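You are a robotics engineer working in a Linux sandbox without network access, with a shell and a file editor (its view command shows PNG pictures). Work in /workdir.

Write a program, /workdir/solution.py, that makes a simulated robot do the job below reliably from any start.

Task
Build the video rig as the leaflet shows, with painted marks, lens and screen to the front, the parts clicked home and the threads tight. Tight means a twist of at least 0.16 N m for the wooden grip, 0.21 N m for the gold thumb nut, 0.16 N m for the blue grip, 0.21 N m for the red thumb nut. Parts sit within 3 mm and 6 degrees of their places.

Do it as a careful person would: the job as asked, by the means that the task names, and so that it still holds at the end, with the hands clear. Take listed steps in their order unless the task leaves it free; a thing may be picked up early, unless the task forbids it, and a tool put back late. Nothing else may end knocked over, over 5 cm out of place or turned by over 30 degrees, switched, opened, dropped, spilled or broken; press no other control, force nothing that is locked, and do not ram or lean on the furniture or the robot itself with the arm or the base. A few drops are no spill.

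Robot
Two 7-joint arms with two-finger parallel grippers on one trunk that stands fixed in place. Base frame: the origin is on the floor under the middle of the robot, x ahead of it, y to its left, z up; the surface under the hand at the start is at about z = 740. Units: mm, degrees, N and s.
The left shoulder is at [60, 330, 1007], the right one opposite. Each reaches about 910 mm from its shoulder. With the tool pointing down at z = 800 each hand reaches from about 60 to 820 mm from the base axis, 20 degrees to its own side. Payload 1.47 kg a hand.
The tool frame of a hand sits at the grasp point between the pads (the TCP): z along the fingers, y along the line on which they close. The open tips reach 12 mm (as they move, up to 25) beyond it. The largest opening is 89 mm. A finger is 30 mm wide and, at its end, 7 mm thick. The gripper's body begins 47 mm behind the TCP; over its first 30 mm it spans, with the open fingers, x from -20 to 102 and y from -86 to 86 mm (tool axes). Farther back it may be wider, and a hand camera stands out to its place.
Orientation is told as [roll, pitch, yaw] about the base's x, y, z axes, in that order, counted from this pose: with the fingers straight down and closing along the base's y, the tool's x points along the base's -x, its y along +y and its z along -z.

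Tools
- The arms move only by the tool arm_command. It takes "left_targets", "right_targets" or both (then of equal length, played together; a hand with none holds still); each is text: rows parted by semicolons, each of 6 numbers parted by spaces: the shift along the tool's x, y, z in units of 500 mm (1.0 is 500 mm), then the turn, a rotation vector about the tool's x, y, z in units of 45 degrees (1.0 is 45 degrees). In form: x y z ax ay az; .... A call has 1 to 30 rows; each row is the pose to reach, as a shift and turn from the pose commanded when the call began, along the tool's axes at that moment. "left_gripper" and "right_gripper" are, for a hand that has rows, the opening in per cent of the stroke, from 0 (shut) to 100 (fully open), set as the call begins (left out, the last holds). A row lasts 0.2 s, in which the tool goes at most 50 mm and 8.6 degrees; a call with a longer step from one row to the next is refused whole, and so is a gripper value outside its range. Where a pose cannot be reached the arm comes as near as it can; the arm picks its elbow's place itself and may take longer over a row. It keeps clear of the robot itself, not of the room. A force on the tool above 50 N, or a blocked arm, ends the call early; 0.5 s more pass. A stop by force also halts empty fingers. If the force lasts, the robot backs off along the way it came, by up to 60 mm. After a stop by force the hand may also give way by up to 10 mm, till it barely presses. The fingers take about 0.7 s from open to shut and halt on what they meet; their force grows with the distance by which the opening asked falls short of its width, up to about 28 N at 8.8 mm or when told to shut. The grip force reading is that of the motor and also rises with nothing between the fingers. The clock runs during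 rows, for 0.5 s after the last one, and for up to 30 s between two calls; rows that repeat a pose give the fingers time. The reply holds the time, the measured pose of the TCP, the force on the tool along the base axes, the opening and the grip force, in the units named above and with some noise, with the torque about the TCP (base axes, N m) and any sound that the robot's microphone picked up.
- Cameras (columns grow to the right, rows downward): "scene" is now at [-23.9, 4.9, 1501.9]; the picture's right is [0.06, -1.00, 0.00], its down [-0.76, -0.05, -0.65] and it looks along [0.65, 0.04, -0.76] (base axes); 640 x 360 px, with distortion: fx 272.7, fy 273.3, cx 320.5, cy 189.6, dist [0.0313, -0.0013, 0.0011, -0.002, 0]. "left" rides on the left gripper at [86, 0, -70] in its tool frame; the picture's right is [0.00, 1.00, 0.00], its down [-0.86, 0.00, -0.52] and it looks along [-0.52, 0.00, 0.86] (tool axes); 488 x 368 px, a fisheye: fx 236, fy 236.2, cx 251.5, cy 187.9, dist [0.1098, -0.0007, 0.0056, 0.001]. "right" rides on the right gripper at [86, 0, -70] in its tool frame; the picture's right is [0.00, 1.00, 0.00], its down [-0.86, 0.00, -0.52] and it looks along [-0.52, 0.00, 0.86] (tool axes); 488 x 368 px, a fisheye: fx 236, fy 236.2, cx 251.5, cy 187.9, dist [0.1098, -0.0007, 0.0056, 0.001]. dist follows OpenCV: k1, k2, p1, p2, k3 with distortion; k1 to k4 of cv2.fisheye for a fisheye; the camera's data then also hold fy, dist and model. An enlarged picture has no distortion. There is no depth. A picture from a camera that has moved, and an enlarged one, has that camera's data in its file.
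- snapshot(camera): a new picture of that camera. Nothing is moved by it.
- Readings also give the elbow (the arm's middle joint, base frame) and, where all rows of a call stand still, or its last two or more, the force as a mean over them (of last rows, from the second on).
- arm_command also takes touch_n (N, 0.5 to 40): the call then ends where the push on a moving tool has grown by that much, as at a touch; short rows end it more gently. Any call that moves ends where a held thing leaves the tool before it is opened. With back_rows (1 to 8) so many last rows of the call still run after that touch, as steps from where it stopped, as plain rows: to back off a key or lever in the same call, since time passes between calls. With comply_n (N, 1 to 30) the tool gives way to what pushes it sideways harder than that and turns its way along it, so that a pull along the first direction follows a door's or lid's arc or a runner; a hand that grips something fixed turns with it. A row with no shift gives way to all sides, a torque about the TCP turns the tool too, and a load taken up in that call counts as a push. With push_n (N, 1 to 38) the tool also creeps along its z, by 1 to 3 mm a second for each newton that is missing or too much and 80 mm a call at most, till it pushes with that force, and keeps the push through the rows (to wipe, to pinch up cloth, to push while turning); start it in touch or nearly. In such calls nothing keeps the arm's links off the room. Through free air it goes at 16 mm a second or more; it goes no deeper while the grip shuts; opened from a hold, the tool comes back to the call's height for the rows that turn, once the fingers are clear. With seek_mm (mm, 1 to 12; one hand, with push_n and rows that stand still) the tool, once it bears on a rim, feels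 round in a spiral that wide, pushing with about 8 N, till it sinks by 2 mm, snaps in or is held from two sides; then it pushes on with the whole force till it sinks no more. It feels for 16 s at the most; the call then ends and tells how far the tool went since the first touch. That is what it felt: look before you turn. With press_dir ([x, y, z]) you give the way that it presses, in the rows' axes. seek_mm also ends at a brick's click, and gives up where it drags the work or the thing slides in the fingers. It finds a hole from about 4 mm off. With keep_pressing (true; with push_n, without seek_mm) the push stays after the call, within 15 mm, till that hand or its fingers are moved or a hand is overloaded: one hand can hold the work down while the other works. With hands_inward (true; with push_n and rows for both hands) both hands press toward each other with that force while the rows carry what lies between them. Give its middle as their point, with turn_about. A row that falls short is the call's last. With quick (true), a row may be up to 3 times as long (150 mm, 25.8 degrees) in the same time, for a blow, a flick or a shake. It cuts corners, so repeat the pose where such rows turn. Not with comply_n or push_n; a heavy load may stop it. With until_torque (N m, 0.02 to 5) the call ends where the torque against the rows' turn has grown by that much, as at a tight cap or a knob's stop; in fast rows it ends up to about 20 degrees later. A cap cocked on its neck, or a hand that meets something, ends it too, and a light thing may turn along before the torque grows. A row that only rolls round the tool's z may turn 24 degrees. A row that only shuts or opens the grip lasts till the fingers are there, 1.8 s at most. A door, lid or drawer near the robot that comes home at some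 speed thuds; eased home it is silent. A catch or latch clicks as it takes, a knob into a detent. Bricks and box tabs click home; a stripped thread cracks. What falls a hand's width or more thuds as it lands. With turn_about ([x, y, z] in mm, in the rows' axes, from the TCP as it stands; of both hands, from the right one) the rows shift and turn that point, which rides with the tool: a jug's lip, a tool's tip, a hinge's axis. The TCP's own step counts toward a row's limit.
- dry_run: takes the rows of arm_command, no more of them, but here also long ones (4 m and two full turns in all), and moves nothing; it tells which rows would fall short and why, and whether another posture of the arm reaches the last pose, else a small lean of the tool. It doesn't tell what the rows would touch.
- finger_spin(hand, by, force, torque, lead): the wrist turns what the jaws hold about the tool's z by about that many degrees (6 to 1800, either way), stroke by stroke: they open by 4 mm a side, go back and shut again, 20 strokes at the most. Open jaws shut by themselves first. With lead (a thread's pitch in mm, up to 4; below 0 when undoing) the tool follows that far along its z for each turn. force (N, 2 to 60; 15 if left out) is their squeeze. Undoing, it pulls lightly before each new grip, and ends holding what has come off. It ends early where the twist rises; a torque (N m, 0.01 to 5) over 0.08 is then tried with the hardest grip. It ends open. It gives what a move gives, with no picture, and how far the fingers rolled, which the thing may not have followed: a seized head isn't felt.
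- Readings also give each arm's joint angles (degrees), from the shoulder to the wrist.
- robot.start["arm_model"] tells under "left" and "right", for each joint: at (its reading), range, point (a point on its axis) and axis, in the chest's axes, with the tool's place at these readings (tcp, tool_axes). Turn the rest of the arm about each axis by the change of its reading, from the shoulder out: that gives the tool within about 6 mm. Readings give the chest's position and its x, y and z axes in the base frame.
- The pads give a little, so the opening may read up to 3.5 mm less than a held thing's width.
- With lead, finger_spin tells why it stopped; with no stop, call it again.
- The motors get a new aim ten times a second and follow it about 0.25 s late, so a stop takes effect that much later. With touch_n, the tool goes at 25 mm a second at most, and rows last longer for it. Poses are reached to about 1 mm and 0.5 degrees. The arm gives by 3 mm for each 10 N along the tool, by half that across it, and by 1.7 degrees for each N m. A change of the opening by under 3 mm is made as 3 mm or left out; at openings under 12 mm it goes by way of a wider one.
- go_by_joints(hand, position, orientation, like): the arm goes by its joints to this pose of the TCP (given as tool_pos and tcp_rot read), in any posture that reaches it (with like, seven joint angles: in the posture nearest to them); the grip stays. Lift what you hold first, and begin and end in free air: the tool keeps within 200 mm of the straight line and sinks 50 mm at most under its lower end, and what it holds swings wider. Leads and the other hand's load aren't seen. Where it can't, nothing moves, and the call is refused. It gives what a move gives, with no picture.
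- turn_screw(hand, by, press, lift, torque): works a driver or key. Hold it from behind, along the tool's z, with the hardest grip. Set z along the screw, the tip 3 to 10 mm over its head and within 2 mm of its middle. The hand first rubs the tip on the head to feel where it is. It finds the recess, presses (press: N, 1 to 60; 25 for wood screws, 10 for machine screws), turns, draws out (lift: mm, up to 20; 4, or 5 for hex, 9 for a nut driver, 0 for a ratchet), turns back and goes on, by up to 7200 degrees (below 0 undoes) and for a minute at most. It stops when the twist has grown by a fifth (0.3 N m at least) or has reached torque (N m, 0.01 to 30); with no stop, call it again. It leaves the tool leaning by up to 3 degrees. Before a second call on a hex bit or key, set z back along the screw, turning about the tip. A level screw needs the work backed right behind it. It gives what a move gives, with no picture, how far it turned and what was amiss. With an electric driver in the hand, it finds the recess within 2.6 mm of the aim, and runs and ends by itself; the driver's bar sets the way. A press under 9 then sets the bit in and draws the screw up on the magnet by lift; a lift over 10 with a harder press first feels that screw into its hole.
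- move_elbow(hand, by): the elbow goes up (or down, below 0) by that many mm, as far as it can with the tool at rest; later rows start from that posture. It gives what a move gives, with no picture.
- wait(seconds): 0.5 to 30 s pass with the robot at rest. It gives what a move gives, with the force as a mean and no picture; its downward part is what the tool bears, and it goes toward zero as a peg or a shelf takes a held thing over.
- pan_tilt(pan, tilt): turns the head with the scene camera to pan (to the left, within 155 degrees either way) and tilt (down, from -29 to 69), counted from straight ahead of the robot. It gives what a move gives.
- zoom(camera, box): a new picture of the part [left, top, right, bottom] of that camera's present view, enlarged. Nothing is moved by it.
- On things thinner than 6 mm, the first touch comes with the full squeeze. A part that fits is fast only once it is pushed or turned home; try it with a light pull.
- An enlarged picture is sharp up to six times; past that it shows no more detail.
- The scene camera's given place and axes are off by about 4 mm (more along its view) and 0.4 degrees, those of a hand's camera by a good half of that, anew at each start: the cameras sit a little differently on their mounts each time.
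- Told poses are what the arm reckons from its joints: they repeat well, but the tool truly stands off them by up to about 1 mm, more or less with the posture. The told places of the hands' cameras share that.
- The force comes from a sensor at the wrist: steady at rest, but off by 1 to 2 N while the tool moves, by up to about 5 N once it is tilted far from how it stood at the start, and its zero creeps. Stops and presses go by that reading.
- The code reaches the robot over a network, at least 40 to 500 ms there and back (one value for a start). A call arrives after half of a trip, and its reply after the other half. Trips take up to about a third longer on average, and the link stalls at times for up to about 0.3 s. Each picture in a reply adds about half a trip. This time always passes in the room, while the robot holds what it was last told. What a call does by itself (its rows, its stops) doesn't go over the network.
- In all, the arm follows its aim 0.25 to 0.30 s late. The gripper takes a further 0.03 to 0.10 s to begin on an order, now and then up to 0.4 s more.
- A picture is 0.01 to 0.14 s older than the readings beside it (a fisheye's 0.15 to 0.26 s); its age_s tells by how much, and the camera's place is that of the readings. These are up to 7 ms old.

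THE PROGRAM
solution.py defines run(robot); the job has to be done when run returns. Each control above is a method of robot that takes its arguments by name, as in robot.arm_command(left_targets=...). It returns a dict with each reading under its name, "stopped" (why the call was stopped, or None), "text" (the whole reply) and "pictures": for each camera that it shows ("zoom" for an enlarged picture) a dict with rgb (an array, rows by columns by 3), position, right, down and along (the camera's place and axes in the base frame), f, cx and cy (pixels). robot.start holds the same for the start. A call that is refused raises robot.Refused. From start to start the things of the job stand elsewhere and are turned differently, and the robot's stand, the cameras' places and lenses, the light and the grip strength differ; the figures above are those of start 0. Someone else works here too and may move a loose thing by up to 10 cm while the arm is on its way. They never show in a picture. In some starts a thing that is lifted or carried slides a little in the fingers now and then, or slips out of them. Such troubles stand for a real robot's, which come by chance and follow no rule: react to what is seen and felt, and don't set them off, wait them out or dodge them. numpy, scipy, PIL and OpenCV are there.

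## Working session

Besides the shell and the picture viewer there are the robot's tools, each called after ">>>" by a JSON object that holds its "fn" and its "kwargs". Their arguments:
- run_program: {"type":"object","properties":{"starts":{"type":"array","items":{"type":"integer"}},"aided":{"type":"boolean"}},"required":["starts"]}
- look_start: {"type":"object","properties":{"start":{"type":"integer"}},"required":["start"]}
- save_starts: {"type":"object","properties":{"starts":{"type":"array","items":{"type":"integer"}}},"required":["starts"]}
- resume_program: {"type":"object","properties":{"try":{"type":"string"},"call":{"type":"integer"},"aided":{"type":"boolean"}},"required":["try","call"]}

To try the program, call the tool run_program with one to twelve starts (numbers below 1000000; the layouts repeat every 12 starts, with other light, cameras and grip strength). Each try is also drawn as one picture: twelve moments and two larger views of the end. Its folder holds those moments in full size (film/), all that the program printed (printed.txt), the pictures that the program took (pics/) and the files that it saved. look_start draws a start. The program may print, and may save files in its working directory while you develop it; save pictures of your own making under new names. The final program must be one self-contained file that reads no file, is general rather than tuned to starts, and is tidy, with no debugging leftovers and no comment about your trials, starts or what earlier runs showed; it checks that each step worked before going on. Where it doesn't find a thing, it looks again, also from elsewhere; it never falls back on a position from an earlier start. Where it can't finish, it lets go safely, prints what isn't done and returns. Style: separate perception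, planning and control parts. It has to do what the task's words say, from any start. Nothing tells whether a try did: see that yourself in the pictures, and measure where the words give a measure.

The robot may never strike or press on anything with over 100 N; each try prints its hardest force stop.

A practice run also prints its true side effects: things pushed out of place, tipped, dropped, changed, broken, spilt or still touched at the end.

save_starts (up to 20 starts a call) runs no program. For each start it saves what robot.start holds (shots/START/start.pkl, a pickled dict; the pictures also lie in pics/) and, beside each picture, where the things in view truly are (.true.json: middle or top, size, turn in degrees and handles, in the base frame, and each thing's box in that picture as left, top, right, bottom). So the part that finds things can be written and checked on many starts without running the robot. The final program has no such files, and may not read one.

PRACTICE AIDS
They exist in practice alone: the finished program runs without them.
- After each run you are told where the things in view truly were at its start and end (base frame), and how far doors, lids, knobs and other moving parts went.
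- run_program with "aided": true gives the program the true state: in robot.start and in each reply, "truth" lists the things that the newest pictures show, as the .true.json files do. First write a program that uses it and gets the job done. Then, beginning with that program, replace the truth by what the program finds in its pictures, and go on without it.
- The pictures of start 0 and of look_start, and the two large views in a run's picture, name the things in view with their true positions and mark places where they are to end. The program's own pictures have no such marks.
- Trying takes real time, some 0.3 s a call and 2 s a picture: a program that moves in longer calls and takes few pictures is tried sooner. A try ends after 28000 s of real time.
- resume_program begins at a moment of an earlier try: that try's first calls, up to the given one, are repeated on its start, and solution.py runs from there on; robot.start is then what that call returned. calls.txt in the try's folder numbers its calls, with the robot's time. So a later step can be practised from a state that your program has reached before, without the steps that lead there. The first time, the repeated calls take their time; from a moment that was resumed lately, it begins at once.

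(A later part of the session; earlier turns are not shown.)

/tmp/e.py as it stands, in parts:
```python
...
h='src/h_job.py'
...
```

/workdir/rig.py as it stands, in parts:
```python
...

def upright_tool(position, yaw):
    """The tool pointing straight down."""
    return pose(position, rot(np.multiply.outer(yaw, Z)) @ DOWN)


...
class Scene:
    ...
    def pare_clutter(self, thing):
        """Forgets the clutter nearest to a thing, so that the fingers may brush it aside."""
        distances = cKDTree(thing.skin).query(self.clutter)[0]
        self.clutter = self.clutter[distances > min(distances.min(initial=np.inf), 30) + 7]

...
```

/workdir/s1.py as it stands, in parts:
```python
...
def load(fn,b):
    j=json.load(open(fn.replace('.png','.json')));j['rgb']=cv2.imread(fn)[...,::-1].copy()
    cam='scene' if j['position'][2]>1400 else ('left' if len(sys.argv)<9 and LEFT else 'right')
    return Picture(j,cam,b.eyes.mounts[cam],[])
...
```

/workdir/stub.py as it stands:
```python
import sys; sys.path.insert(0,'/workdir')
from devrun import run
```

View /workdir/v/a.jpg

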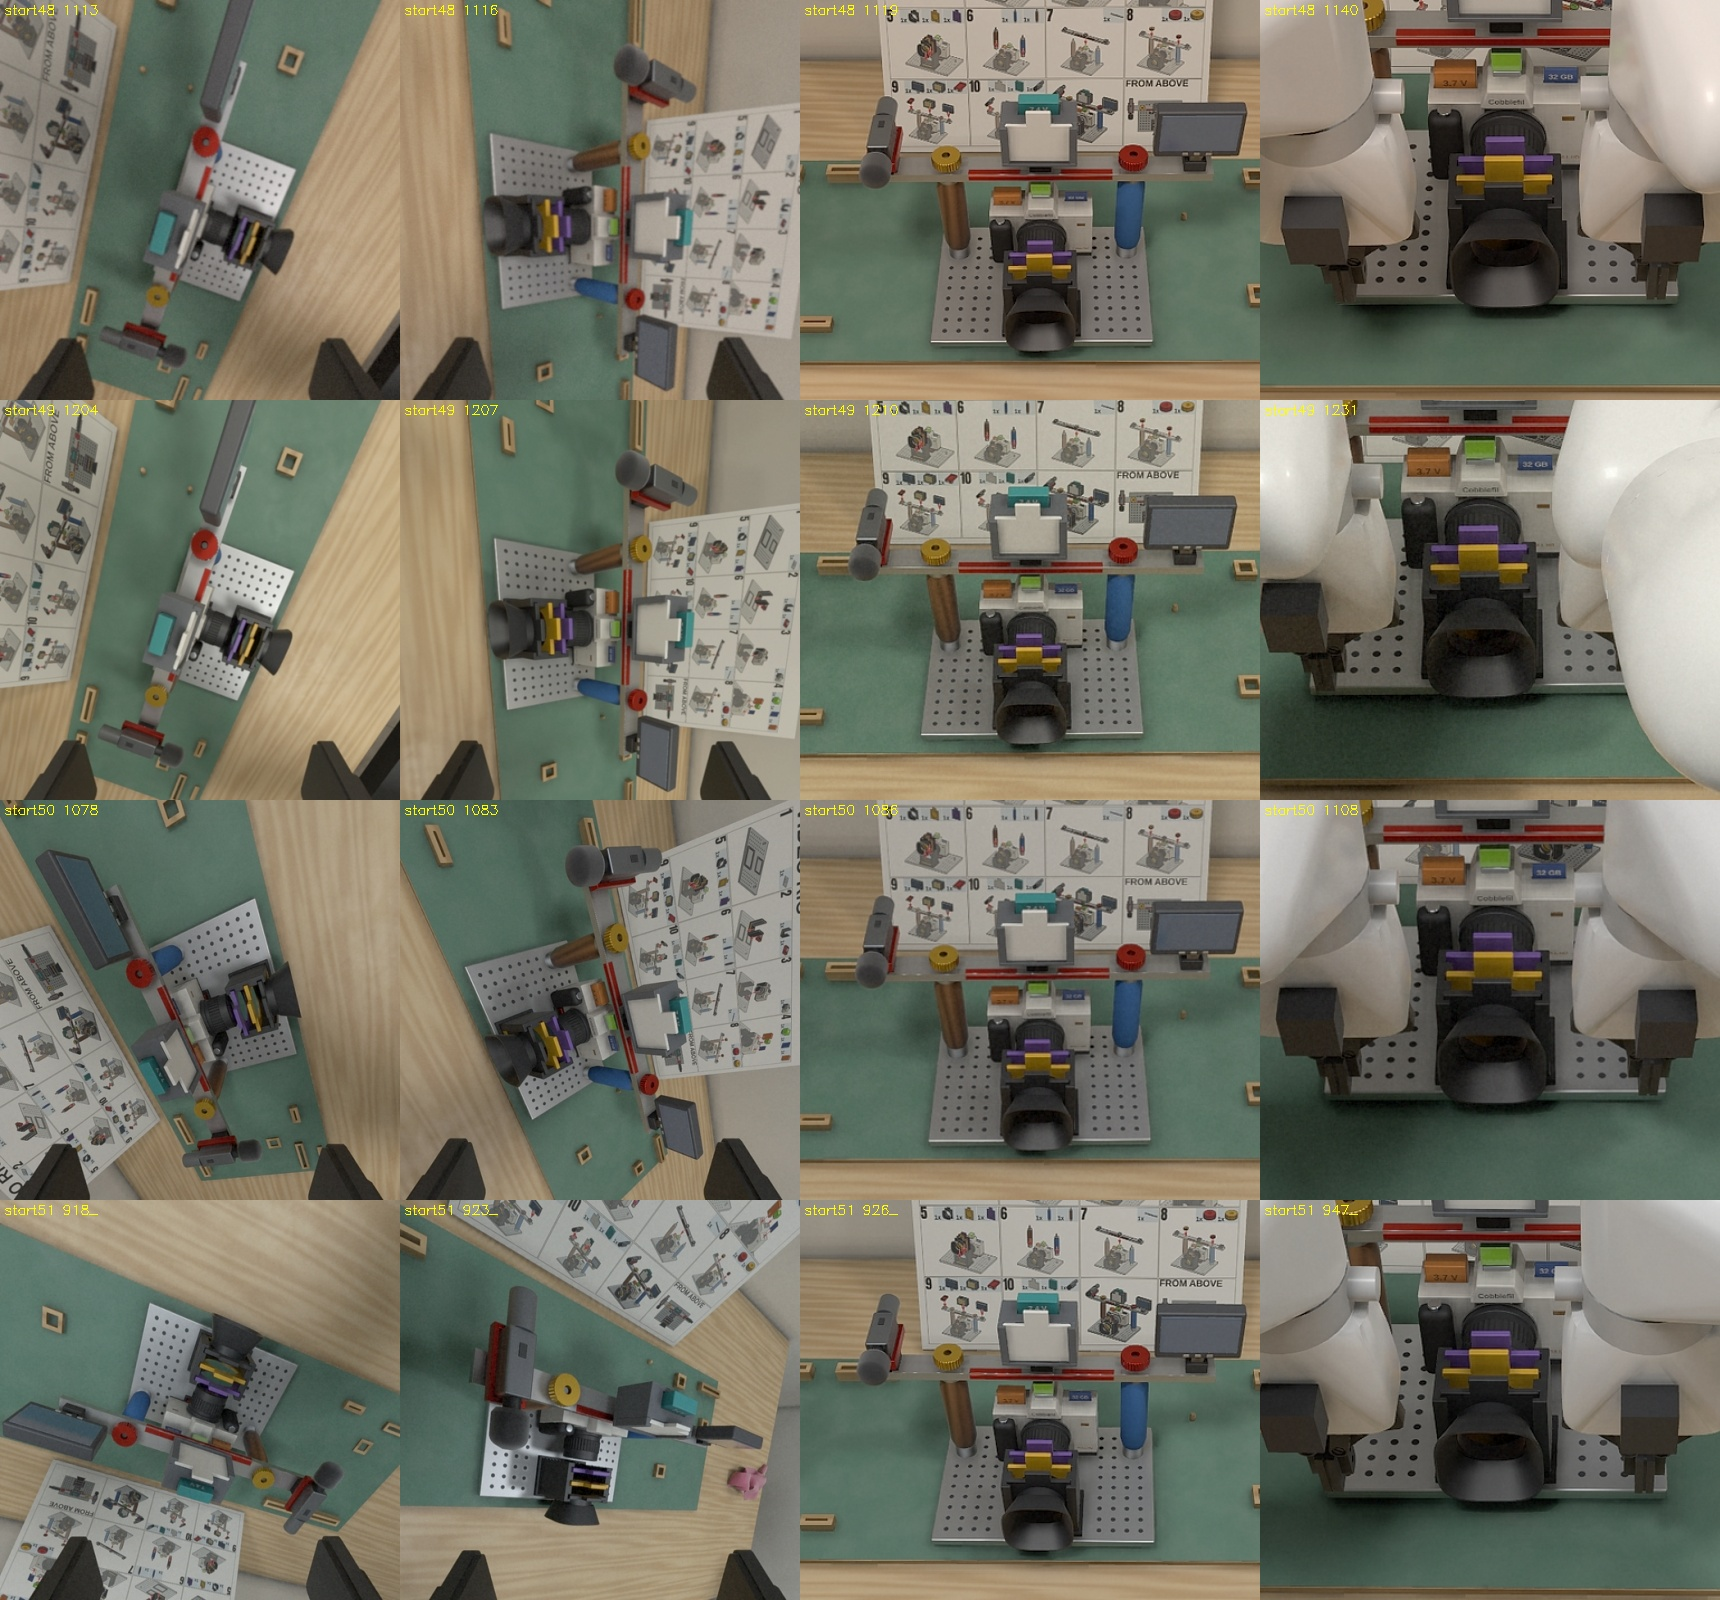

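```bash
cd /workdir && cat runs/032_start48/pics/1119_zoom.json | head -c 700; echo; cat > fin2.py <<'E'
"""fin2.py RUN... : the head's last picture of the mic mount before the light goes on"""
import sys,glob,json,cv2,numpy as np,re
ims=[]
for r in sys.argv[1:]:
    fs=sorted(glob.glob('runs/%s/pics/*_zoom.json'%r),key=lambda f:int(f.split('/')[-1].split('_')[0]))
    y0={3:80,4:-20,9:118,7:80,10:-20}
    hits=[]
    for f in fs:
        j=json.load(open(f))
        if j['position'][2]<1400:continue
        im=None;R=np.array([j['right'],j['down'],j['along']]);w,h=j.get('width',640),j.get('height',360)
        d=R.T@[(w/2-j['cx'])/j['f'],(h/2-j['cy'])/j['f'],1];p=np.array(j['position']);q=p+d*(915-p[2])/d[2]
        if abs(q[0]-640)<28 and q[1]>120 and j['f']>1200:hits.append((int(f.split('/')[-1].split('_')[0]),f,q))
    if not hits:print(r,'none');continue
    ymax=max(h[2][1] for h in hits if h[0]>500);hits=[h for h in hits if h[2][1]>ymax-25 and h[0]>500]
    k=0
    while k+1<len(hits) and hits[k+1][0]-hits[k][0]<60:k+=1
    im=cv2.imread(hits[k][1][:-4]+'png');im=(255*(im/255.)**.7).astype(np.uint8)[40:320,170:470].copy()
    cv2.putText(im,r[-7:]+' %d'%hits[k][0],(4,14),0,.45,(0,255,255));ims.append(im)
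cv2.imwrite('v/a.jpg',np.hstack(ims))
E
python3 fin2.py 032_start48 032_start49 032_start50 032_start51; for f in p2 p3 p4 q2 q3 q4 q5 q6 q7 q8 q9 q10 r1; do echo "--$f: $(head -c 330 $f.py | tr '\n' ';')"; done
```

```text
{"position": [-24.4, 0.2, 1501.1], "right": [0.0012, -1.0, 0.0], "down": [-0.7671, -0.0009, -0.6416], "along": [0.6415, 0.0008, -0.7671], "f": 761.2, "cx": 348.7, "cy": 249.3, "age_s": 0.018}
--p2: from dd import *;def scene_of(s):;    K=found(s);G,C=pickle.load(open(f'v/ground{s}.pkl','rb'));B=K[0].pose;    return Scene(G,{PLATE:K[0]},{t.part:t for t in K[2:]},[K[1]],C,shifted(B,[592-B[0,3],0,0]));def desc(tr,part):;    a,b=tr.source@tr.grasp.pose,tr.target@tr.grasp.pose;    return '%s%s%.0f %.0f/%.0f'%(tr.hand[0],'xyz'[n
--p3: from dbg import *;b,_=undump(sys.argv[1]);base=b.scene;def d(tr):;    a,b=tr.source@tr.grasp.pose,tr.target@tr.grasp.pose;    return '%s%s%.0f%s %.0f/%.0f'%(tr.hand[0],'xyz'[np.abs(tr.grasp.pose[:3,1]).argmax()],tr.grasp.width,'s'*int(tr.grasp.skim),lean(a),lean(b));rng=np.random.default_rng(int(sys.argv[2]));for i in map(int,sy
--p4: from dbg import *;b,n=undump('runs/029_start28/ck_06.pkl');s=b.scene;th=s.loose[PARTS['memory card']];print(desc(th));for i in range(3):;    t=time.time();    try:r=rig.plan_transfer(th,s,[],False);print(r.hand,r.cost);    except Trouble as e:print(e);    print('%.1f'%(time.time()-t));t=time.time();    try:h,T,sh=rig.plan_drag(t
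--q2: # regression of recheck: prints error against truth;from dbg import *;import glob;for fn in sys.argv[1:]:;  for f in sorted(glob.glob('runs/'+fn+'*look*')):;    o=undump(f);thing,pics,ground,others=o[:4];t0=time.time();    if o[-1]:St.truth={o[-1]['name']:o[-1]};    mk=lambda ps:[Evidence(p,ground,[t for t in others if t.part is
--q3: from dbg import *;import glob;_s=rig.sighting_at;def sa(part,T,views,ground,known,spread=1.5):;    r=_s(part,T,views,ground,known,spread);    if r:;        vs=showing(r.thing,views);g=Guess([r.thing],[.01]*6);fit_edges([g],[v.picture for v in vs],known,(.8,.8));        print('   ',len(views),'from',f1(Thing(part,T).middle),'->',
--q4: from dbg import *;ims=[];for f in ['runs/029_start28/k/0317_look.pkl','runs/028_start26/k/0398_look.pkl']:;    o=undump(f);thing,pics,ground,others=o[:4];tr=o[-1];print(tr);    v=[Evidence(p,ground,[t for t in others if t.part is not PLATE]) for p in pics];    T=pose(np.array(tr['centre'])-thing.part.shape.middle+[0,0,thing.midd
--q5: from dbg import *;import glob;ims=[];for f in sys.argv[1:]:;    f=glob.glob('runs/'+f+'*look*')[0];    o=undump(f);thing,pics,ground,others=o[:4];tr=o[-1];    p=pics[0];free0=p.free.copy();    v=Evidence(p,ground,[t for t in others if t.part is not PLATE]);    c=p.project(thing.middle)[0].astype(int);    sl=np.s_[max(c[1]-90,0):
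--q6: from dbg import *;import glob;f=glob.glob('runs/'+sys.argv[1]+'*look*')[0];o=undump(f);thing,pics,ground,others=o[:4];tr=o[-1];print(tr);St.truth={tr['name']:tr};allp=list(pics)+list(o[4]);vs=[Evidence(p,ground,[t for t in others if t.part is not PLATE]) for p in allp];vs=showing(thing,vs);allp=[v.picture for v in vs];part=thing
--q7: from dbg import *;import glob;names=sys.argv[1].split(',');for fn in sys.argv[2:]:;  for f in sorted(glob.glob('runs/'+fn+'*look*')):;    o=undump(f);thing,pics,ground,others=o[:4];t0=time.time();    if not any(n in thing.part.name for n in names):continue;    St.truth={o[-1]['name']:o[-1]} if o[-1] else {};    mk=lambda ps:[Evi
--q8: from dbg import *;ims=[];for f in sys.argv[1:]:;    o=undump('runs/'+f+'_seat.pkl');thing,seat,pics,others=o[:4];v=[Evidence(p) for p in pics];    g=Guess([Thing(thing.part,seat)],[.8,.8,.6,1,1,1]);fit_edges([g],pics,others,(3,2,1.3,.8));    print(f,[p.camera for p in pics],'sup %.2f'%g.support,'seen %.0f'%g.seen,[np.round(colou
--q9: from dbg import *;import glob,collections;for r in sys.argv[1:]:;    b,n=undump(sorted(glob.glob('runs/'+r+'/ck_*'))[0]);    ov={id(p):p for t in b.scene.loose.values() for p in t.pictures}.values();    casts={c:[colour_cast(p) for p in ov if p.camera==c] for c in('scene','left','right')};    print(r,{c:np.round(v,2).tolist() fo
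--q10: from dbg import *;import glob,collections;def rate(thing,tool,views,others):;    part=thing.part;scale=0.2*part.shape.radius+2;    g=Guess([thing],[4,1.5,4,.8,6,.8],tool@pose(12*Z));    fit_edges([g],[v.picture for v in views],others,(4,3,2,1.3,.8));    alike,area=colour_areas(g.things[0],views,others);    return (2.5*alike-1.5*
--r1: from dbg import *;import glob;for fn in sys.argv[1:]:;  for f in sorted(glob.glob('runs/'+fn+'*')):;    o=undump(f);t0=time.time();kind=f.split('_')[-1][:4];    if kind=='look':;        thing,pics,ground,others=o[:4];        mk=lambda ps:[Evidence(p,ground,[t for t in others if t.part is not PLATE]) for p in ps];        v=mk(pic
```

View /workdir/v/a.jpg

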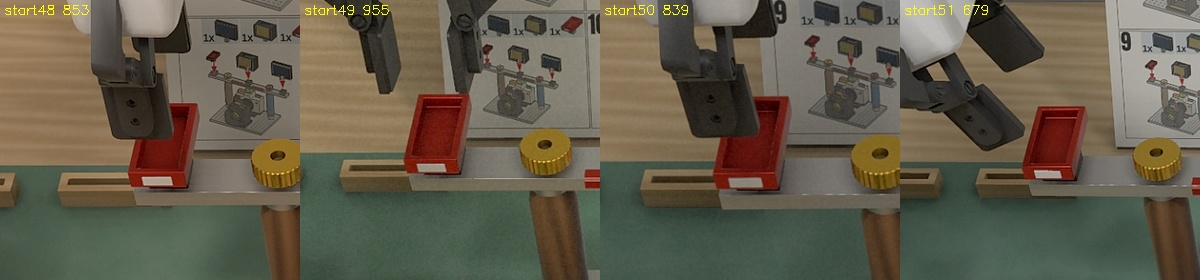

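```bash
cd /workdir && cp stub.py solution.py && cat > dev.cfg <<'E'
keep=1
drop={i:0.3 for i in range(20)}
most=1
seed=5
E
rm -rf runs/01* runs/02[0-7]*/pics runs/02[0-7]*/k; df -h . | tail -1
```

```text
/dev/vda        252G   13G   69G  16% /
```

>>> {"fn": "run_program", "kwargs": {"starts": [41,42,43,46], "aided": true}}

```text
start 41: the program ran to its end; ended at 5914 s after 2622 calls; force stops 2, the hardest at 55 N; side effects: none; picture: runs/033_start41/film.png
truly, at the start (base frame, mm): rig base plate middle [695.0, 30.0, 760.0], turned -90.0 degrees; yellow filter middle [780.0, 380.0, 794.0], turned -90.0 degrees; purple filter middle [780.0, 270.0, 794.0], turned -90.0 degrees; lens hood middle [505.0, 399.0, 785.0], turned 90.0 degrees; top bar middle [525.0, 30.0, 759.0], turned -90.0 degrees; white diffuser middle [780.0, -345.0, 779.0], turned -90.0 degrees; release plate middle [600.0, 200.0, 758.0], turned -90.0 degrees; white camera middle [670.0, 255.0, 791.0], turned -90.0 degrees; orange battery middle [581.0, 318.0, 755.0], turned -120.0 degrees; memory card middle [540.0, 280.0, 764.0], turned -90.0 degrees; bubble level middle [450.0, 386.0, 751.0], turned -38.0 degrees; filter holder middle [694.0, 374.0, 774.0], turned 48.0 degrees; wooden grip middle [780.0, -140.0, 821.0], turned -90.0 degrees; gold thumb nut middle [644.0, -231.0, 755.0], turned -167.0 degrees; blue grip middle [705.0, -140.0, 821.0], turned -90.0 degrees; red thumb nut middle [507.0, -230.0, 755.0], turned -83.0 degrees
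truly, at the end (base frame, mm): rig base plate middle [691.0, 30.0, 760.0], turned -90.0 degrees; yellow filter middle [641.0, 30.0, 815.0], turned 90.0 degrees; purple filter middle [658.0, 31.0, 815.0], turned -90.0 degrees; lens hood middle [605.0, 31.0, 812.0], turned -90.0 degrees; top bar middle [735.0, 30.0, 898.0], turned -90.0 degrees; white diffuser middle [718.0, 30.0, 949.0], turned -91.0 degrees; release plate middle [736.0, 30.0, 771.0], turned -90.0 degrees; white camera middle [716.0, 31.0, 818.0], turned -91.0 degrees; orange battery middle [740.0, 67.0, 833.0], turned 89.0 degrees; memory card middle [471.0, -176.0, 741.0], turned -6.0 degrees; bubble level middle [736.0, 30.0, 867.0], turned -91.0 degrees; filter holder middle [642.0, 31.0, 800.0], turned -90.0 degrees; wooden grip middle [736.0, 127.0, 834.0], turned 89.0 degrees; gold thumb nut middle [736.0, 127.0, 904.0], turned -31.0 degrees; blue grip middle [736.0, -67.0, 834.0], turned 20.0 degrees; red thumb nut middle [736.0, -67.0, 904.0], turned 55.0 degrees
built 19 calls 2622 real 4264 FAILED memory card troubles 59

start 42: the program ran to its end; ended at 4403 s after 1993 calls; force stops 0; side effects: none; picture: runs/033_start42/film.png
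truly, at the start (base frame, mm): rig base plate middle [695.0, 30.0, 760.0], turned -90.0 degrees; yellow filter middle [780.0, 380.0, 794.0], turned -90.0 degrees; purple filter middle [780.0, 270.0, 794.0], turned -90.0 degrees; lens hood middle [362.0, 296.0, 760.0], turned -63.0 degrees; top bar middle [435.0, 91.0, 756.0], turned 66.0 degrees; white diffuser middle [780.0, -345.0, 779.0], turned -90.0 degrees; release plate middle [600.0, 200.0, 758.0], turned -90.0 degrees; white camera middle [670.0, 255.0, 791.0], turned -90.0 degrees; orange battery middle [628.0, 422.0, 755.0], turned -63.0 degrees; memory card middle [540.0, 280.0, 764.0], turned -90.0 degrees; bubble level middle [601.0, 327.0, 759.0], turned -106.0 degrees; filter holder middle [698.0, 417.0, 774.0], turned 13.0 degrees; wooden grip middle [780.0, -140.0, 821.0], turned -90.0 degrees; gold thumb nut middle [635.0, -135.0, 755.0], turned -90.0 degrees; blue grip middle [705.0, -140.0, 821.0], turned -90.0 degrees; red thumb nut middle [502.0, -210.0, 755.0], turned 146.0 degrees
truly, at the end (base frame, mm): rig base plate middle [692.0, 30.0, 760.0], turned -90.0 degrees; yellow filter middle [641.0, 31.0, 815.0], turned -90.0 degrees; purple filter middle [659.0, 31.0, 815.0], turned -90.0 degrees; lens hood middle [606.0, 30.0, 812.0], turned -90.0 degrees; top bar middle [736.0, 31.0, 898.0], turned -90.0 degrees; white diffuser middle [719.0, 31.0, 949.0], turned -89.0 degrees; release plate middle [737.0, 31.0, 771.0], turned -90.0 degrees; white camera middle [717.0, 31.0, 818.0], turned -90.0 degrees; orange battery middle [741.0, 68.0, 833.0], turned 90.0 degrees; memory card middle [741.0, -7.0, 837.0], turned -90.0 degrees; bubble level middle [737.0, 31.0, 867.0], turned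 -179.0 degrees; filter holder middle [643.0, 30.0, 800.0], turned -90.0 degrees; wooden grip middle [736.0, 128.0, 834.0], turned 9.0 degrees; gold thumb nut middle [736.0, 128.0, 904.0], turned 99.0 degrees; blue grip middle [737.0, -66.0, 834.0], turned 32.0 degrees; red thumb nut middle [737.0, -66.0, 904.0], turned -173.0 degrees
built 20 calls 1993 real 3648  troubles 32

start 43: the program ran to its end; ended at 7759 s after 3587 calls; force stops 0; side effects: rig pack was dropped, not set down; rig monitor was dropped, not set down; rig mount was dropped, not set down; rig camera was dropped, not set down; picture: runs/033_start43/film.png
truly, at the start (base frame, mm): rig base plate middle [695.0, 30.0, 760.0], turned -90.0 degrees; yellow filter middle [780.0, 380.0, 794.0], turned -90.0 degrees; purple filter middle [780.0, 270.0, 794.0], turned -90.0 degrees; lens hood middle [438.0, 340.0, 760.0], turned 74.0 degrees; top bar middle [490.0, 92.0, 758.0], turned 93.0 degrees; white diffuser middle [780.0, -345.0, 779.0], turned -90.0 degrees; release plate middle [600.0, 200.0, 758.0], turned -90.0 degrees; white camera middle [670.0, 255.0, 791.0], turned -90.0 degrees; orange battery middle [581.0, 315.0, 755.0], turned 66.0 degrees; memory card middle [540.0, 280.0, 764.0], turned -90.0 degrees; bubble level middle [427.0, 281.0, 751.0], turned -28.0 degrees; filter holder middle [683.0, 363.0, 774.0], turned -88.0 degrees; wooden grip middle [797.0, -155.0, 763.0], turned -36.0 degrees; gold thumb nut middle [635.0, -135.0, 755.0], turned -90.0 degrees; blue grip middle [723.0, -148.0, 763.0], turned 126.0 degrees; red thumb nut middle [575.0, -135.0, 755.0], turned -90.0 degrees
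truly, at the end (base frame, mm): rig base plate middle [691.0, 32.0, 760.0], turned -90.0 degrees; yellow filter middle [641.0, 32.0, 815.0], turned -89.0 degrees; purple filter middle [659.0, 31.0, 815.0], turned -89.0 degrees; lens hood middle [605.0, 31.0, 812.0], turned -89.0 degrees; top bar middle [735.0, 31.0, 898.0], turned -90.0 degrees; white diffuser middle [718.0, 32.0, 949.0], turned -90.0 degrees; release plate middle [736.0, 32.0, 771.0], turned -90.0 degrees; white camera middle [716.0, 32.0, 818.0], turned -89.0 degrees; orange battery middle [740.0, 69.0, 833.0], turned 91.0 degrees; memory card middle [741.0, -6.0, 837.0], turned 91.0 degrees; bubble level middle [736.0, 32.0, 867.0], turned -89.0 degrees; filter holder middle [642.0, 31.0, 800.0], turned -89.0 degrees; wooden grip middle [736.0, 129.0, 834.0], turned 137.0 degrees; gold thumb nut middle [736.0, 129.0, 904.0], turned 102.0 degrees; blue grip middle [737.0, -65.0, 834.0], turned 66.0 degrees; red thumb nut middle [737.0, -65.0, 904.0], turned 45.0 degrees
built 18 calls 3587 real 5787 FAILED mic mount troubles 54

start 46: the program ran to its end; ended at 3195 s after 1467 calls; force stops 0; side effects: none; picture: runs/033_start46/film.png
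truly, at the start (base frame, mm): rig base plate middle [695.0, 30.0, 760.0], turned -90.0 degrees; yellow filter middle [780.0, 380.0, 794.0], turned -90.0 degrees; purple filter middle [780.0, 270.0, 794.0], turned -90.0 degrees; lens hood middle [607.0, 419.0, 788.0], turned -91.0 degrees; top bar middle [426.0, 115.0, 751.0], turned 103.0 degrees; white diffuser middle [780.0, -345.0, 779.0], turned -90.0 degrees; release plate middle [600.0, 200.0, 758.0], turned -90.0 degrees; white camera middle [670.0, 255.0, 791.0], turned -90.0 degrees; orange battery middle [582.0, 302.0, 755.0], turned -104.0 degrees; memory card middle [540.0, 280.0, 764.0], turned -90.0 degrees; bubble level middle [370.0, 382.0, 751.0], turned 39.0 degrees; filter holder middle [715.0, 425.0, 774.0], turned 120.0 degrees; wooden grip middle [780.0, -140.0, 821.0], turned -90.0 degrees; gold thumb nut middle [635.0, -135.0, 755.0], turned -90.0 degrees; blue grip middle [705.0, -140.0, 821.0], turned -90.0 degrees; red thumb nut middle [589.0, -162.0, 755.0], turned -159.0 degrees
truly, at the end (base frame, mm): rig base plate middle [691.0, 31.0, 760.0], turned -90.0 degrees; yellow filter middle [640.0, 31.0, 815.0], turned -90.0 degrees; purple filter middle [659.0, 30.0, 815.0], turned -90.0 degrees; lens hood middle [605.0, 31.0, 812.0], turned -90.0 degrees; top bar middle [735.0, 31.0, 898.0], turned -90.0 degrees; white diffuser middle [718.0, 31.0, 949.0], turned -90.0 degrees; release plate middle [736.0, 31.0, 771.0], turned -90.0 degrees; white camera middle [716.0, 32.0, 818.0], turned -91.0 degrees; orange battery middle [741.0, 68.0, 833.0], turned -91.0 degrees; memory card middle [739.0, -7.0, 837.0], turned -91.0 degrees; bubble level middle [736.0, 31.0, 867.0], turned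 -1.0 degrees; filter holder middle [642.0, 31.0, 800.0], turned -90.0 degrees; wooden grip middle [735.0, 128.0, 834.0], turned 74.0 degrees; gold thumb nut middle [735.0, 128.0, 904.0], turned -30.0 degrees; blue grip middle [736.0, -66.0, 834.0], turned 110.0 degrees; red thumb nut middle [736.0, -66.0, 904.0], turned -157.0 degrees
built 20 calls 1467 real 2697  troubles 11
```

```bash
cd /workdir; for s in 41 42 43 46; do echo == $s; grep -E "TROUBLE|FAILED|REFUSED|HOME|=====" runs/033_start$s/log.txt | grep -B1 -E "TROUBLE|FAILED|REFUSED|HOME" | grep -v "^--" | sed 's/TROUBLE //;s/in go : it slipped out of the fingers/SLIP/;s/the fingers //' | cut -c1-70 | uniq -f1 -c | sed 's/^ *1 //;s/^ *//' | tr '\n' '|'; echo; done
```

```text
== 41
89 ===== filter holder|106 forced drop filter holder (678.6 375.6 864.0)|108 SLIP|168 in go : the hand was stopped: stopped in row 21 (left hand): the f|182 in look_at_seat : it is not in its seat|252 ===== release plate|275 forced drop release plate (615.8 132.2 845.7)|277 SLIP|388 ===== orange battery|422 forced drop orange battery (320.5 0.6 787.5)|424 SLIP|520 ===== bubble level|531 in take : did not find it as thick as it is|593 ===== memory card|607 SLIP|643 in take : did not find it as thick as it is|661 SLIP|2 689 in plan_transfer : no grasp is free|5 749 in take : did not find it as thick as it is|818 in plan_transfer : no grasp is free|7 841 in take : did not find it as thick as it is|949 in take : it slipped out of the fingers|992 in take : did not find it as thick as it is|1004 in take : it slipped out of the fingers|1016 in go : the arm cannot go that way|3 1053 in take : did not find it as thick as it is|1095 in take : it slipped out of the fingers|4 1133 in take : did not find it as thick as it is|1181 in plan_transfer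 : no grasp is free|2 1206 in take : did not find it as thick as it is|1236 in take : it slipped out of the fingers|3 1278 in take : did not find it as thick as it is|1321 in plan_transfer : no grasp is free|1344 in take : did not find it as thick as it is|1358 in take : it slipped out of the fingers|1399 in take : did not find it as thick as it is|1400 in persist : no headway with the memory card|1400 FAILED memory card no headway with the memory card|1427 ===== yellow filter|1438 forced drop yellow filter (629.2 156.3 942.5)|1440 SLIP|1639 ===== top bar|1650 forced drop mic mount (598.6 -146.5 843.5)|1652 SLIP|1730 forced drop top bar (409.5 0.3 860.5)|3 1732 SLIP|1937 ===== red thumb nut|1950 forced drop red thumb nut (506.4 -228.7 904.9)|1952 SLIP|2085 ===== LED light|2098 forced drop LED light (686.1 -69.8 967.1)|2100 SLIP|2253 ===== monitor|2272 forced drop monitor (699.3 -344.2 881.3)|2274 SLIP|2 2336 in plan_transfer : no grasp is free|2500 ===== microphone|2513 SLIP|2622 HOME True (4.0 0.2)|
== 42
91 ===== filter holder|134 forced drop filter holder (448.6 90.3 819.4)|136 SLIP|202 ===== release plate|216 forced drop release plate (635.9 30.5 844.3)|218 SLIP|366 ===== bubble level|379 forced drop bubble level (627.0 119.3 873.9)|381 SLIP|3 417 in plan_transfer : no grasp is free|427 forced drop blue grip (648.3 -114.7 880.8)|429 SLIP|6 474 in plan_transfer : no grasp is free|554 in pick_up : it does not lie as it seemed to|580 in take : did not find it as thick as it is|635 in pick_up : it does not lie as it seemed to|644 in take : did not find it as thick as it is|721 in pick_up : it does not lie as it seemed to|734 in take : did not find it as thick as it is|843 in pick_up : it does not lie as it seemed to|872 in go : the arm cannot go that way|980 ===== lens hood|993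 forced drop lens hood (366.7 262.8 788.6)|995 SLIP|1285 ===== mic mount|1307 forced drop mic mount (520.6 -132.9 791.3)|1309 SLIP|1520 ===== teal battery|2 1541 in go : there is no clear way for the hand|1576 forced drop teal battery (364.7 1.0 831.5)|1578 SLIP|1717 in put_in : it does not go in|1770 ===== microphone|1782 forced drop microphone (616.2 -366.3 1030.8)|1784 SLIP|1829 in plan_transfer : no grasp is free|1829 in plan_drag : no grasp is free, and it cannot be drawn into the |1852 in plan_transfer : no grasp is free|1852 in plan_drag : no grasp is free, and it cannot be drawn into the |1954 ===== audit|1993 HOME True (3.9 0.2)|
== 43
78 forced drop top bar (409.8 -0.0 771.5)|80 SLIP|121 forced drop blue grip (584.3 -202.5 863.8)|123 SLIP|189 ===== filter holder|204 forced drop filter holder (557.6 321.7 864.6)|206 SLIP|359 in go : the arm cannot go that way|532 ===== camera|569 forced drop camera (721.3 225.1 900.5)|571 SLIP|655 ===== orange battery|670 forced drop orange battery (374.7 -184.6 876.2)|672 SLIP|778 ===== memory card|792 forced drop memory card (578.6 171.4 913.2)|794 SLIP|947 ===== lens hood|976 forced drop lens hood (409.4 300.3 887.3)|978 SLIP|1166 ===== top bar|1197 forced drop gold thumb nut (636.8 -127.8 859.5)|1199 SLIP|1348 ===== red thumb nut|1360 forced drop red thumb nut (606.9 -95.7 934.6)|1362 SLIP|1467 ===== mic mount|1487 in go : the hand did not get there|1491 forced drop mic mount (585.1 78.4 966.8)|1493 SLIP|39 1535 in plan_transfer : no grasp is free|3231 in persist : no headway with the mic mount|3231 FAILED mic mount no headway with the mic mount|3286 ===== monitor|3304 forced drop monitor (699.7 -344.2 915.3)|3306 SLIP|3454 ===== teal battery|3469 forced drop teal battery (730.4 -251.9 923.5)|3471 SLIP|3587 HOME True (4.1 0.2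)|
== 46
89 ===== filter holder|104 forced drop filter holder (424.9 285.4 894.4)|106 SLIP|215 ===== camera|224 forced drop camera (669.8 253.5 818.9)|226 SLIP|293 in plan_transfer : no grasp is free|304 forced drop purple filter (780.1 269.9 915.1)|306 SLIP|354 in plan_transfer : no grasp is free|482 ===== bubble level|492 forced drop bubble level (418.6 317.4 867.5)|494 SLIP|819 ===== blue grip|832 forced drop blue grip (652.9 -84.1 870.7)|834 SLIP|965 ===== gold thumb nut|975 forced drop gold thumb nut (594.9 110.3 929.9)|977 SLIP|1097 ===== mic mount|1113 forced drop mic mount (563.5 -3.8 928.7)|1115 SLIP|1153 in plan_transfer : no grasp is free|1153 in plan_drag : no grasp is free, and it cannot be drawn into the |1429 ===== audit|1467 HOME True (4.4 0.2)|
```

```bash
cd /workdir && p(){ awk -v a=$2 -v b=$3 '$1>=a && $1<=b' runs/$1/log.txt | grep -vE "^[0-9]+ +(rig|facing)" | grep -vE "r[0-9][0-9]+ " | cut -c1-170; echo; }; p 033_start41 593 775
```

```text
593  atseat bubble level sup 0.97 col 0.94 err(0.1 -0.4 1.4) [856.0, 878.0]
593  pair seat-nominal (0.3 0.2 0.3) (-0.2 0.1 -0.3) held-seat (-0.4 0.3 0.5) (1.3 -2.5 0.4)
593  INSPECT bubble level fast True (0.5 0.5 2.9)
593 CHECKPOINT 05 t 1199 cpu 240
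593 ===== memory card
597  recheck memory (539.3 278.9 765.7) up(0.00 0.00 1.00) yaw 0 err(-0.7 -1.1 1.7) moved(0.2) v4/3
597 PLAN memory card left x 2.1 lean 0/0 final cost 1.8 centre (0.0 0.0 28.6)
601  recheck memory (540.2 279.4 765.7) up(0.00 -0.00 1.00) yaw -0 err(0.2 -0.6 1.7) moved(1.0) v6/4
602    l r1  (540.3 279.6 837.6) (-0.2 0.0 89.9) F (0.3 1.1 -0.7)  w 12.7 stops so far: 1, the hardest at 55 N
603    l r8 touch_n=4 (539.8 279.3 799.4) (-0.1 0.0 89.9) F (0.7 1.3 -0.7)  w 12.7 stops so far: 1, the hardest at 55 N
604    l r1 gripper=0.0 (540.4 279.4 800.1) (0.1 0.0 89.9) F (0.6 1.5 -0.9)  w 2.3 stops so far: 1, the hardest at 55 N
605    l r4 touch_n=5.0 (539.8 279.6 828.3) (0.1 0.0 89.9) F (0.7 1.4 -0.9)  w 2.3 stops so far: 1, the hardest at 55 N
607 TROUBLE in go : it slipped out of the fingers
614    l r3  (502.2 284.7 928.7) (41.5 14.9 -157.2) F (0.5 0.8 -1.3)  w 88.8 stops so far: 1, the hardest at 55 N
628    l r2  (632.9 252.6 844.3) (-33.7 -3.3 -45.5) F (-1.5 1.9 -1.5)  w 88.8 stops so far: 1, the hardest at 55 N
632  recheck memory (576.1 222.1 750.6) up(1.00 -0.00 0.00) yaw 179 err(0.1 0.1 1.6) moved(0.6) v7/4
632 PLAN memory card left y 23.8 lean 0/45 HANDOVER cost 10.4 centre (0.0 0.0 2.8)
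636  recheck memory (576.3 222.1 750.7) up(1.00 0.00 0.00) yaw 179 err(0.3 0.1 1.7) moved(0.2) v7/7
637    l r1  (563.4 222.4 813.5) (-0.1 -0.2 179.2) F (0.5 1.3 -0.9)  w 34.5 stops so far: 1, the hardest at 55 N
638    l r7 touch_n=4 (563.9 222.6 781.4) (0.4 -0.2 178.7) F (0.6 1.4 -1.0)  w 34.5 stops so far: 1, the hardest at 55 N
640    l r4 push_n=8 (563.1 221.9 773.2) (-0.1 0.2 179.2) F (-2.0 2.5 8.0) T-0.19 0.29 -0.02 w 34.8 stops so far: 1, the hardest at 55 N
641    l r1 gripper=15.5 (564.8 220.9 775.6) (0.0 0.7 179.2) F (-1.5 1.3 11.2)  w 14.0 stops so far: 1, the hardest at 55 N
642    l r1  (564.1 221.0 776.0) (0.0 0.5 179.2) F (1.1 0.4 3.1)  w 14.0 stops so far: 1, the hardest at 55 N
643    l r1 gripper=31.5 (563.9 221.1 776.0) (0.0 0.5 179.2) F (0.6 1.2 -1.4)  w 27.9 stops so far: 1, the hardest at 55 N
643 TROUBLE in take : the fingers did not find it as thick as it is
644    l r3  (561.6 222.7 817.5) (0.0 0.1 179.2) F (0.5 1.5 -1.3)  w 27.9 stops so far: 1, the hardest at 55 N
644 PLAN memory card left y 23.8 lean 0/45 HANDOVER cost 12.4 centre (0.0 0.0 2.8)
646    l r2 gripper=39.1 (563.3 221.3 835.4) (0.0 0.1 179.2) F (0.6 1.5 -1.1)  w 35.2 stops so far: 1, the hardest at 55 N
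648  recheck memory (575.6 219.6 750.8) up(1.00 0.00 0.00) yaw 179 err(0.6 -0.4 1.8) moved(2.6) v7/7
649    l r1  (563.5 219.9 813.9) (0.0 0.1 178.7) F (0.5 0.9 -1.4)  w 35.2 stops so far: 1, the hardest at 55 N
650    l r7 touch_n=4 (562.1 220.2 781.2) (0.0 0.0 179.2) F (0.3 1.1 -1.2)  w 35.2 stops so far: 1, the hardest at 55 N
652    l r4 push_n=8 (562.2 220.0 773.0) (-0.1 0.0 179.2) F (-4.6 2.8 9.2) T-0.17 0.21 0.02 w 35.6 stops so far: 1, the hardest at 55 N
653    l r1 gripper=15.5 (563.4 218.6 773.8) (0.1 0.2 179.0) F (-1.7 0.2 8.3)  w 24.1 stops so far: 1, the hardest at 55 N
654    l r1  (562.4 220.2 773.8) (0.0 0.1 179.0) F (0.8 1.3 -0.4)  w 24.1 stops so far: 1, the hardest at 55 N
655    l r4 touch_n=5.0 (562.5 220.4 802.1) (0.0 0.1 179.0) F (0.3 1.1 -1.5)  w 24.1 stops so far: 1, the hardest at 55 N
659  inhand sup 0.92 seen 151 d (1.0 -0.3 1.0) (0.1 1.3 -0.3) doubt (0.5 0.3 0.5 0.7 0.8 0.6) err(0.4 -0.1 1.4)
661 TROUBLE in go : it slipped out of the fingers
682    r r2  (520.9 -137.0 857.9) (34.2 -3.3 -35.0) F (-0.2 0.1 0.2)  w 88.4 stops so far: 1, the hardest at 55 N
687    r r6  (301.6 -620.4 1061.2) (0.1 -0.2 130.1) F (-0.1 0.3 0.1)  w 88.4 stops so far: 1, the hardest at 55 N
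688    r go_b  (299.9 -619.9 1059.8) (-0.1 -0.2 129.8) F (0.0 0.0 -0.2)  w 88.4 stops so far: 1, the hardest at 55 N
689  recheck memory (542.0 -74.8 763.8) up(1.00 -0.00 -0.01) yaw -116 err(0.0 0.2 1.8) moved(0.7) v7/4
689 TROUBLE in plan_transfer : no grasp is free
689 PLAN drag memory card left lean 0 (-18.8 -6.8 0.0)
692    l r4 touch_n=3 (540.8 -74.3 796.6) (-0.1 -0.2 -179.9) F (0.6 1.2 -1.4)  w 0.0 stops so far: 1, the hardest at 55 N
693    l r8 touch_n=2 (540.9 -74.3 788.5) (0.3 0.3 -179.9) F (0.5 1.5 -0.6)  w 0.0 stops so far: 1, the hardest at 55 N touch8
694    l r4 push_n=4 (541.3 -74.7 788.2) (0.5 0.5 -180.0) F (0.1 1.6 3.8) T-0.17 0.14 0.01 w 0.0 stops so far: 1, the hardest at 55 N
695    l r6 push_n=4 (524.8 -80.3 788.3) (0.5 0.7 -179.9) F (3.2 2.1 4.9) T-0.18 0.09 0.01 w 0.0 stops so far: 1, the hardest at 55 N
696    l r6 push_n=1 (523.3 -80.6 788.5) (0.3 0.3 -180.0) F (0.8 1.8 1.4) T-0.19 0.13 0.01 w 0.0 stops so far: 1, the hardest at 55 N
697    l r4  (522.1 -80.2 846.9) (0.2 0.2 -180.0) F (0.8 1.3 -1.7)  w 0.0 stops so far: 1, the hardest at 55 N
699  recheck memory (524.6 -82.0 763.4) up(1.00 0.01 0.01) yaw -116 err(-0.4 -1.0 1.4) moved(1.5) v2/0
699 TROUBLE in plan_transfer : no grasp is free
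699 PLAN drag memory card left lean 0 (-18.8 -6.8 0.0)
701    l r2 gripper=0.0 (527.0 -83.1 829.8) (0.1 0.0 -179.9) F (0.8 1.3 -1.1)  w 0.0 stops so far: 1, the hardest at 55 N
702    l r5 touch_n=3 (526.3 -82.3 796.2) (0.1 0.0 -180.0) F (0.9 1.5 -1.3)  w 0.0 stops so far: 1, the hardest at 55 N
703    l r8 touch_n=2 (525.8 -82.7 788.6) (0.1 0.0 -180.0) F (0.6 1.3 -0.8)  w 0.0 stops so far: 1, the hardest at 55 N touch8
704    l r4 push_n=4 (526.5 -83.3 788.5) (0.3 0.2 -180.0) F (0.1 1.5 4.0) T-0.17 0.09 0.02 w 0.0 stops so far: 1, the hardest at 55 N
705    l r6 push_n=4 (509.7 -89.4 788.2) (0.0 0.2 179.7) F (2.2 1.9 3.2) T-0.16 0.02 0.02 w 0.0 stops so far: 1, the hardest at 55 N
706    l r6 push_n=1 (508.4 -89.3 788.4) (0.0 0.0 179.7) F (1.3 1.3 1.2) T-0.22 0.03 0.02 w 0.0 stops so far: 1, the hardest at 55 N
707    l r4  (507.0 -88.9 845.4) (-0.2 -0.2 179.6) F (0.7 1.2 -1.8)  w 0.0 stops so far: 1, the hardest at 55 N
709  recheck NONE 
709  recheck NONE 
718    r r2  (462.5 44.4 937.6) (-16.3 40.2 81.7) F (0.0 -0.3 0.3)  w 88.4 stops so far: 1, the hardest at 55 N
729    r r2  (478.0 -96.9 857.3) (0.0 -5.7 -59.8) F (-0.2 0.4 0.1)  w 88.4 stops so far: 1, the hardest at 55 N
734    r r2  (402.7 -31.9 809.5) (-16.0 40.1 122.1) F (-0.3 0.0 0.3)  w 88.4 stops so far: 1, the hardest at 55 N
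738  recheck memory (474.4 -88.0 742.6) up(1.00 0.00 0.00) yaw -93 err(-0.6 1.0 1.6) moved(0.5) v7/4
738 PLAN memory card right z 31.7 lean 0/0 to (396.3 -337.9 742.9) cost 16.1 centre (0.0 0.0 15.8)
742  recheck memory (474.6 -88.4 743.0) up(1.00 0.00 0.00) yaw -93 err(-0.4 0.6 2.0) moved(0.6) v7/7
743    r r1  (474.2 -88.9 805.2) (0.0 0.0 177.1) F (-0.2 -0.2 -0.2)  w 42.4 stops so far: 1, the hardest at 55 N
744    r r7 touch_n=4 (475.0 -87.7 772.8) (0.0 0.0 177.1) F (-0.2 -0.1 0.3)  w 42.4 stops so far: 1, the hardest at 55 N
746    r r4 push_n=8 (475.2 -88.0 763.6) (0.0 0.0 177.1) F (-2.0 -1.1 7.7) T-0.07 0.03 -0.02 w 42.8 stops so far: 1, the hardest at 55 N
747    r r1 gripper=24.4 (476.0 -87.7 767.8) (-0.2 0.1 177.2) F (0.0 0.2 2.1)  w 17.6 stops so far: 2, the hardest at 55 N stopped in row 1 (right hand): the force on the
748    r r1  (475.9 -87.8 770.6) (-0.1 0.1 177.2) F (-0.7 -0.1 -0.2)  w 22.0 stops so far: 2, the hardest at 55 N
749    r r1 gripper=40.4 (476.0 -87.6 770.7) (-0.2 0.1 177.2) F (-0.5 -0.2 -0.3)  w 36.0 stops so far: 2, the hardest at 55 N
749 TROUBLE in take : the fingers did not find it as thick as it is
750    r r4  (475.5 -88.1 816.1) (-0.2 0.2 177.2) F (0.3 0.1 -0.5)  w 36.0 stops so far: 2, the hardest at 55 N
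750 PLAN memory card left z 31.7 lean 0/0 to (304.1 0.0 742.9) cost 16.1 centre (0.0 0.0 15.8)
756  recheck memory (475.5 -88.9 742.8) up(1.00 0.00 -0.00) yaw -93 err(0.5 0.1 1.8) moved(1.0) v7/7
757    l r1  (475.8 -88.4 805.1) (0.0 -0.2 177.2) F (0.8 1.7 -2.0)  w 42.0 stops so far: 2, the hardest at 55 N
758    l r7 touch_n=4 (475.0 -89.1 772.3) (0.1 -0.1 176.7) F (1.0 1.6 -1.7)  w 42.0 stops so far: 2, the hardest at 55 N
760    l r4 push_n=8 (476.3 -90.1 764.7) (-0.1 0.2 176.7) F (-1.9 4.9 9.1) T-0.02 0.36 0.03 w 43.2 stops so far: 2, the hardest at 55 N
761    l r1 gripper=24.4 (478.0 -90.7 766.8) (0.2 0.4 176.7) F (-1.0 4.4 11.4)  w 29.6 stops so far: 2, the hardest at 55 N
762    l r1  (477.9 -90.4 768.4) (0.1 0.6 176.8) F (0.6 1.8 -0.9)  w 22.0 stops so far: 2, the hardest at 55 N stopped in row 1 (left hand): the held thing left the tool;
763    l r1 gripper=40.4 (477.8 -90.3 768.2) (0.1 0.6 176.8) F (0.5 1.2 -2.2)  w 36.0 stops so far: 2, the hardest at 55 N
763 TROUBLE in take : the fingers did not find it as thick as it is
764    l r4  (477.5 -90.6 813.5) (0.2 0.7 176.7) F (1.0 1.4 -1.8)  w 36.0 stops so far: 2, the hardest at 55 N
764 PLAN memory card left z 31.7 lean 0/0 to (320.0 15.8 742.9) cost 16.4 centre (0.0 0.0 15.8)
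768    l r3  (475.3 -88.8 826.5) (-0.2 -0.1 -3.2) F (1.0 1.5 -1.8)  w 42.8 stops so far: 2, the hardest at 55 N
770  recheck memory (475.9 -94.9 742.8) up(1.00 -0.00 -0.00) yaw -94 err(-0.1 -0.9 1.8) moved(6.1) v2/7
771    l r1  (475.9 -94.9 804.4) (0.3 -0.1 -3.6) F (0.8 1.7 -1.7)  w 42.8 stops so far: 2, the hardest at 55 N
772    l r7 touch_n=4 (476.2 -94.6 772.9) (0.3 0.4 -3.6) F (1.0 1.6 -1.6)  w 42.8 stops so far: 2, the hardest at 55 N
774    l r4 push_n=8 (477.0 -96.3 764.7) (-0.1 -0.2 -3.8) F (0.3 0.3 6.0) T-0.23 0.29 0.10 w 41.2 stops so far: 2, the hardest at 55 N
775    l r1 gripper=24.4 (478.1 -96.0 765.6) (-0.3 -0.3 -3.7) F (-0.9 4.7 10.7)  w 31.2 stops so far: 2, the hardest at 55 N
```

```bash
cd /workdir && p(){ awk -v a=$2 -v b=$3 '$1>=a && $1<=b' runs/$1/log.txt | grep -E "recheck|PLAN|TROUBLE|INSPECT" | cut -c1-150; echo; }; p 033_start43 1491 1720; p 033_start43 3150 3240; ls runs/033_start43/ov | awk -F_ '$1>=1500 && $1<=1620' | tr '\n' ' '; ls runs/033_start43/ov | awk -F_ '$1>=3150 && $1<=3240' | tr '\n' ' '
```

```text
1491 TROUBLE forced drop mic mount (585.1 78.4 966.8)
1493 TROUBLE in go : it slipped out of the fingers
1531  recheck mic mo (581.9 80.5 783.9) up(0.77 0.00 0.64) yaw -33  moved(2.9) v7/4
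1535  recheck mic mo (583.2 80.1 782.0) up(0.76 0.00 0.66) yaw -33  moved(2.3) v7/7
1535 TROUBLE in plan_transfer : no grasp is free
1535 PLAN drag mic mount left lean 30 (-32.5 56.3 0.0)
1549  recheck NONE 
1549  recheck NONE 
1579  recheck mic mo (583.5 80.3 781.9) up(0.76 0.00 0.65) yaw -32  moved(0.2) v7/4
1583  recheck mic mo (583.8 80.3 782.1) up(0.76 0.00 0.65) yaw -33  moved(0.4) v7/7
1583 TROUBLE in plan_transfer : no grasp is free
1583 PLAN drag mic mount left lean 30 (-32.5 56.3 0.0)
1593  recheck NONE 
1593  recheck NONE 
1620  recheck mic mo (583.1 80.4 781.7) up(-0.76 0.01 0.65) yaw 147  moved(0.6) v7/4
1624  recheck mic mo (583.2 80.1 782.1) up(0.76 -0.00 0.65) yaw -32  moved(0.4) v7/7
1624 TROUBLE in plan_transfer : no grasp is free
1624 PLAN drag mic mount left lean 30 (-32.5 56.3 0.0)
1634  recheck NONE 
1634  recheck NONE 
1668  recheck mic mo (583.4 80.3 781.4) up(0.75 0.00 0.66) yaw -32  moved(0.5) v7/4
1672  recheck mic mo (583.2 80.3 781.8) up(0.76 -0.00 0.65) yaw -32  moved(0.4) v7/7
1672 TROUBLE in plan_transfer : no grasp is free
1672 PLAN drag mic mount left lean 30 (-32.5 56.3 0.0)
1682  recheck NONE 
1682  recheck NONE 
1714  recheck mic mo (582.2 80.5 782.2) up(0.74 -0.02 0.67) yaw -32  moved(1.0) v7/4
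1718  recheck mic mo (583.0 80.4 781.6) up(0.74 0.00 0.67) yaw -31  moved(0.9) v7/7
1718 TROUBLE in plan_transfer : no grasp is free
1718 PLAN drag mic mount left lean 30 (-32.5 56.3 0.0)

3160  recheck NONE 
3160  recheck NONE 
3192  recheck mic mo (578.1 84.5 776.4) up(-0.60 -0.01 0.80) yaw 152  moved(0.3) v7/4
3196  recheck mic mo (578.1 84.4 776.7) up(-0.60 -0.00 0.80) yaw 152  moved(0.3) v7/7
3196 TROUBLE in plan_transfer : no grasp is free
3196 PLAN drag mic mount left lean 30 (-32.5 56.3 0.0)
3206  recheck NONE 
3206  recheck NONE 
3231  recheck mic mo (577.3 84.4 776.5) up(-0.60 0.02 0.80) yaw 149  moved(0.3) v7/4
3231 TROUBLE in persist : no headway with the mic mount
3231 PLAN LED light right y 75.4 lean 45/53 to (382.1 4.9 744.7) cost 8.6 centre (12.5 0.0 60.5)
3235  recheck LED li (869.2 -322.9 762.2) up(1.00 -0.00 0.00) yaw 16  moved(0.8) v4/2

1506_seat.jpg 1531_look.jpg 1535_look.jpg 1549_look.jpg 1579_look.jpg 1583_look.jpg 1593_look.jpg 1620_look.jpg 3160_look.jpg 3192_look.jpg 3196_look.jpg 3206_look.jpg 3231_look.jpg 3235_look.jpg 
```

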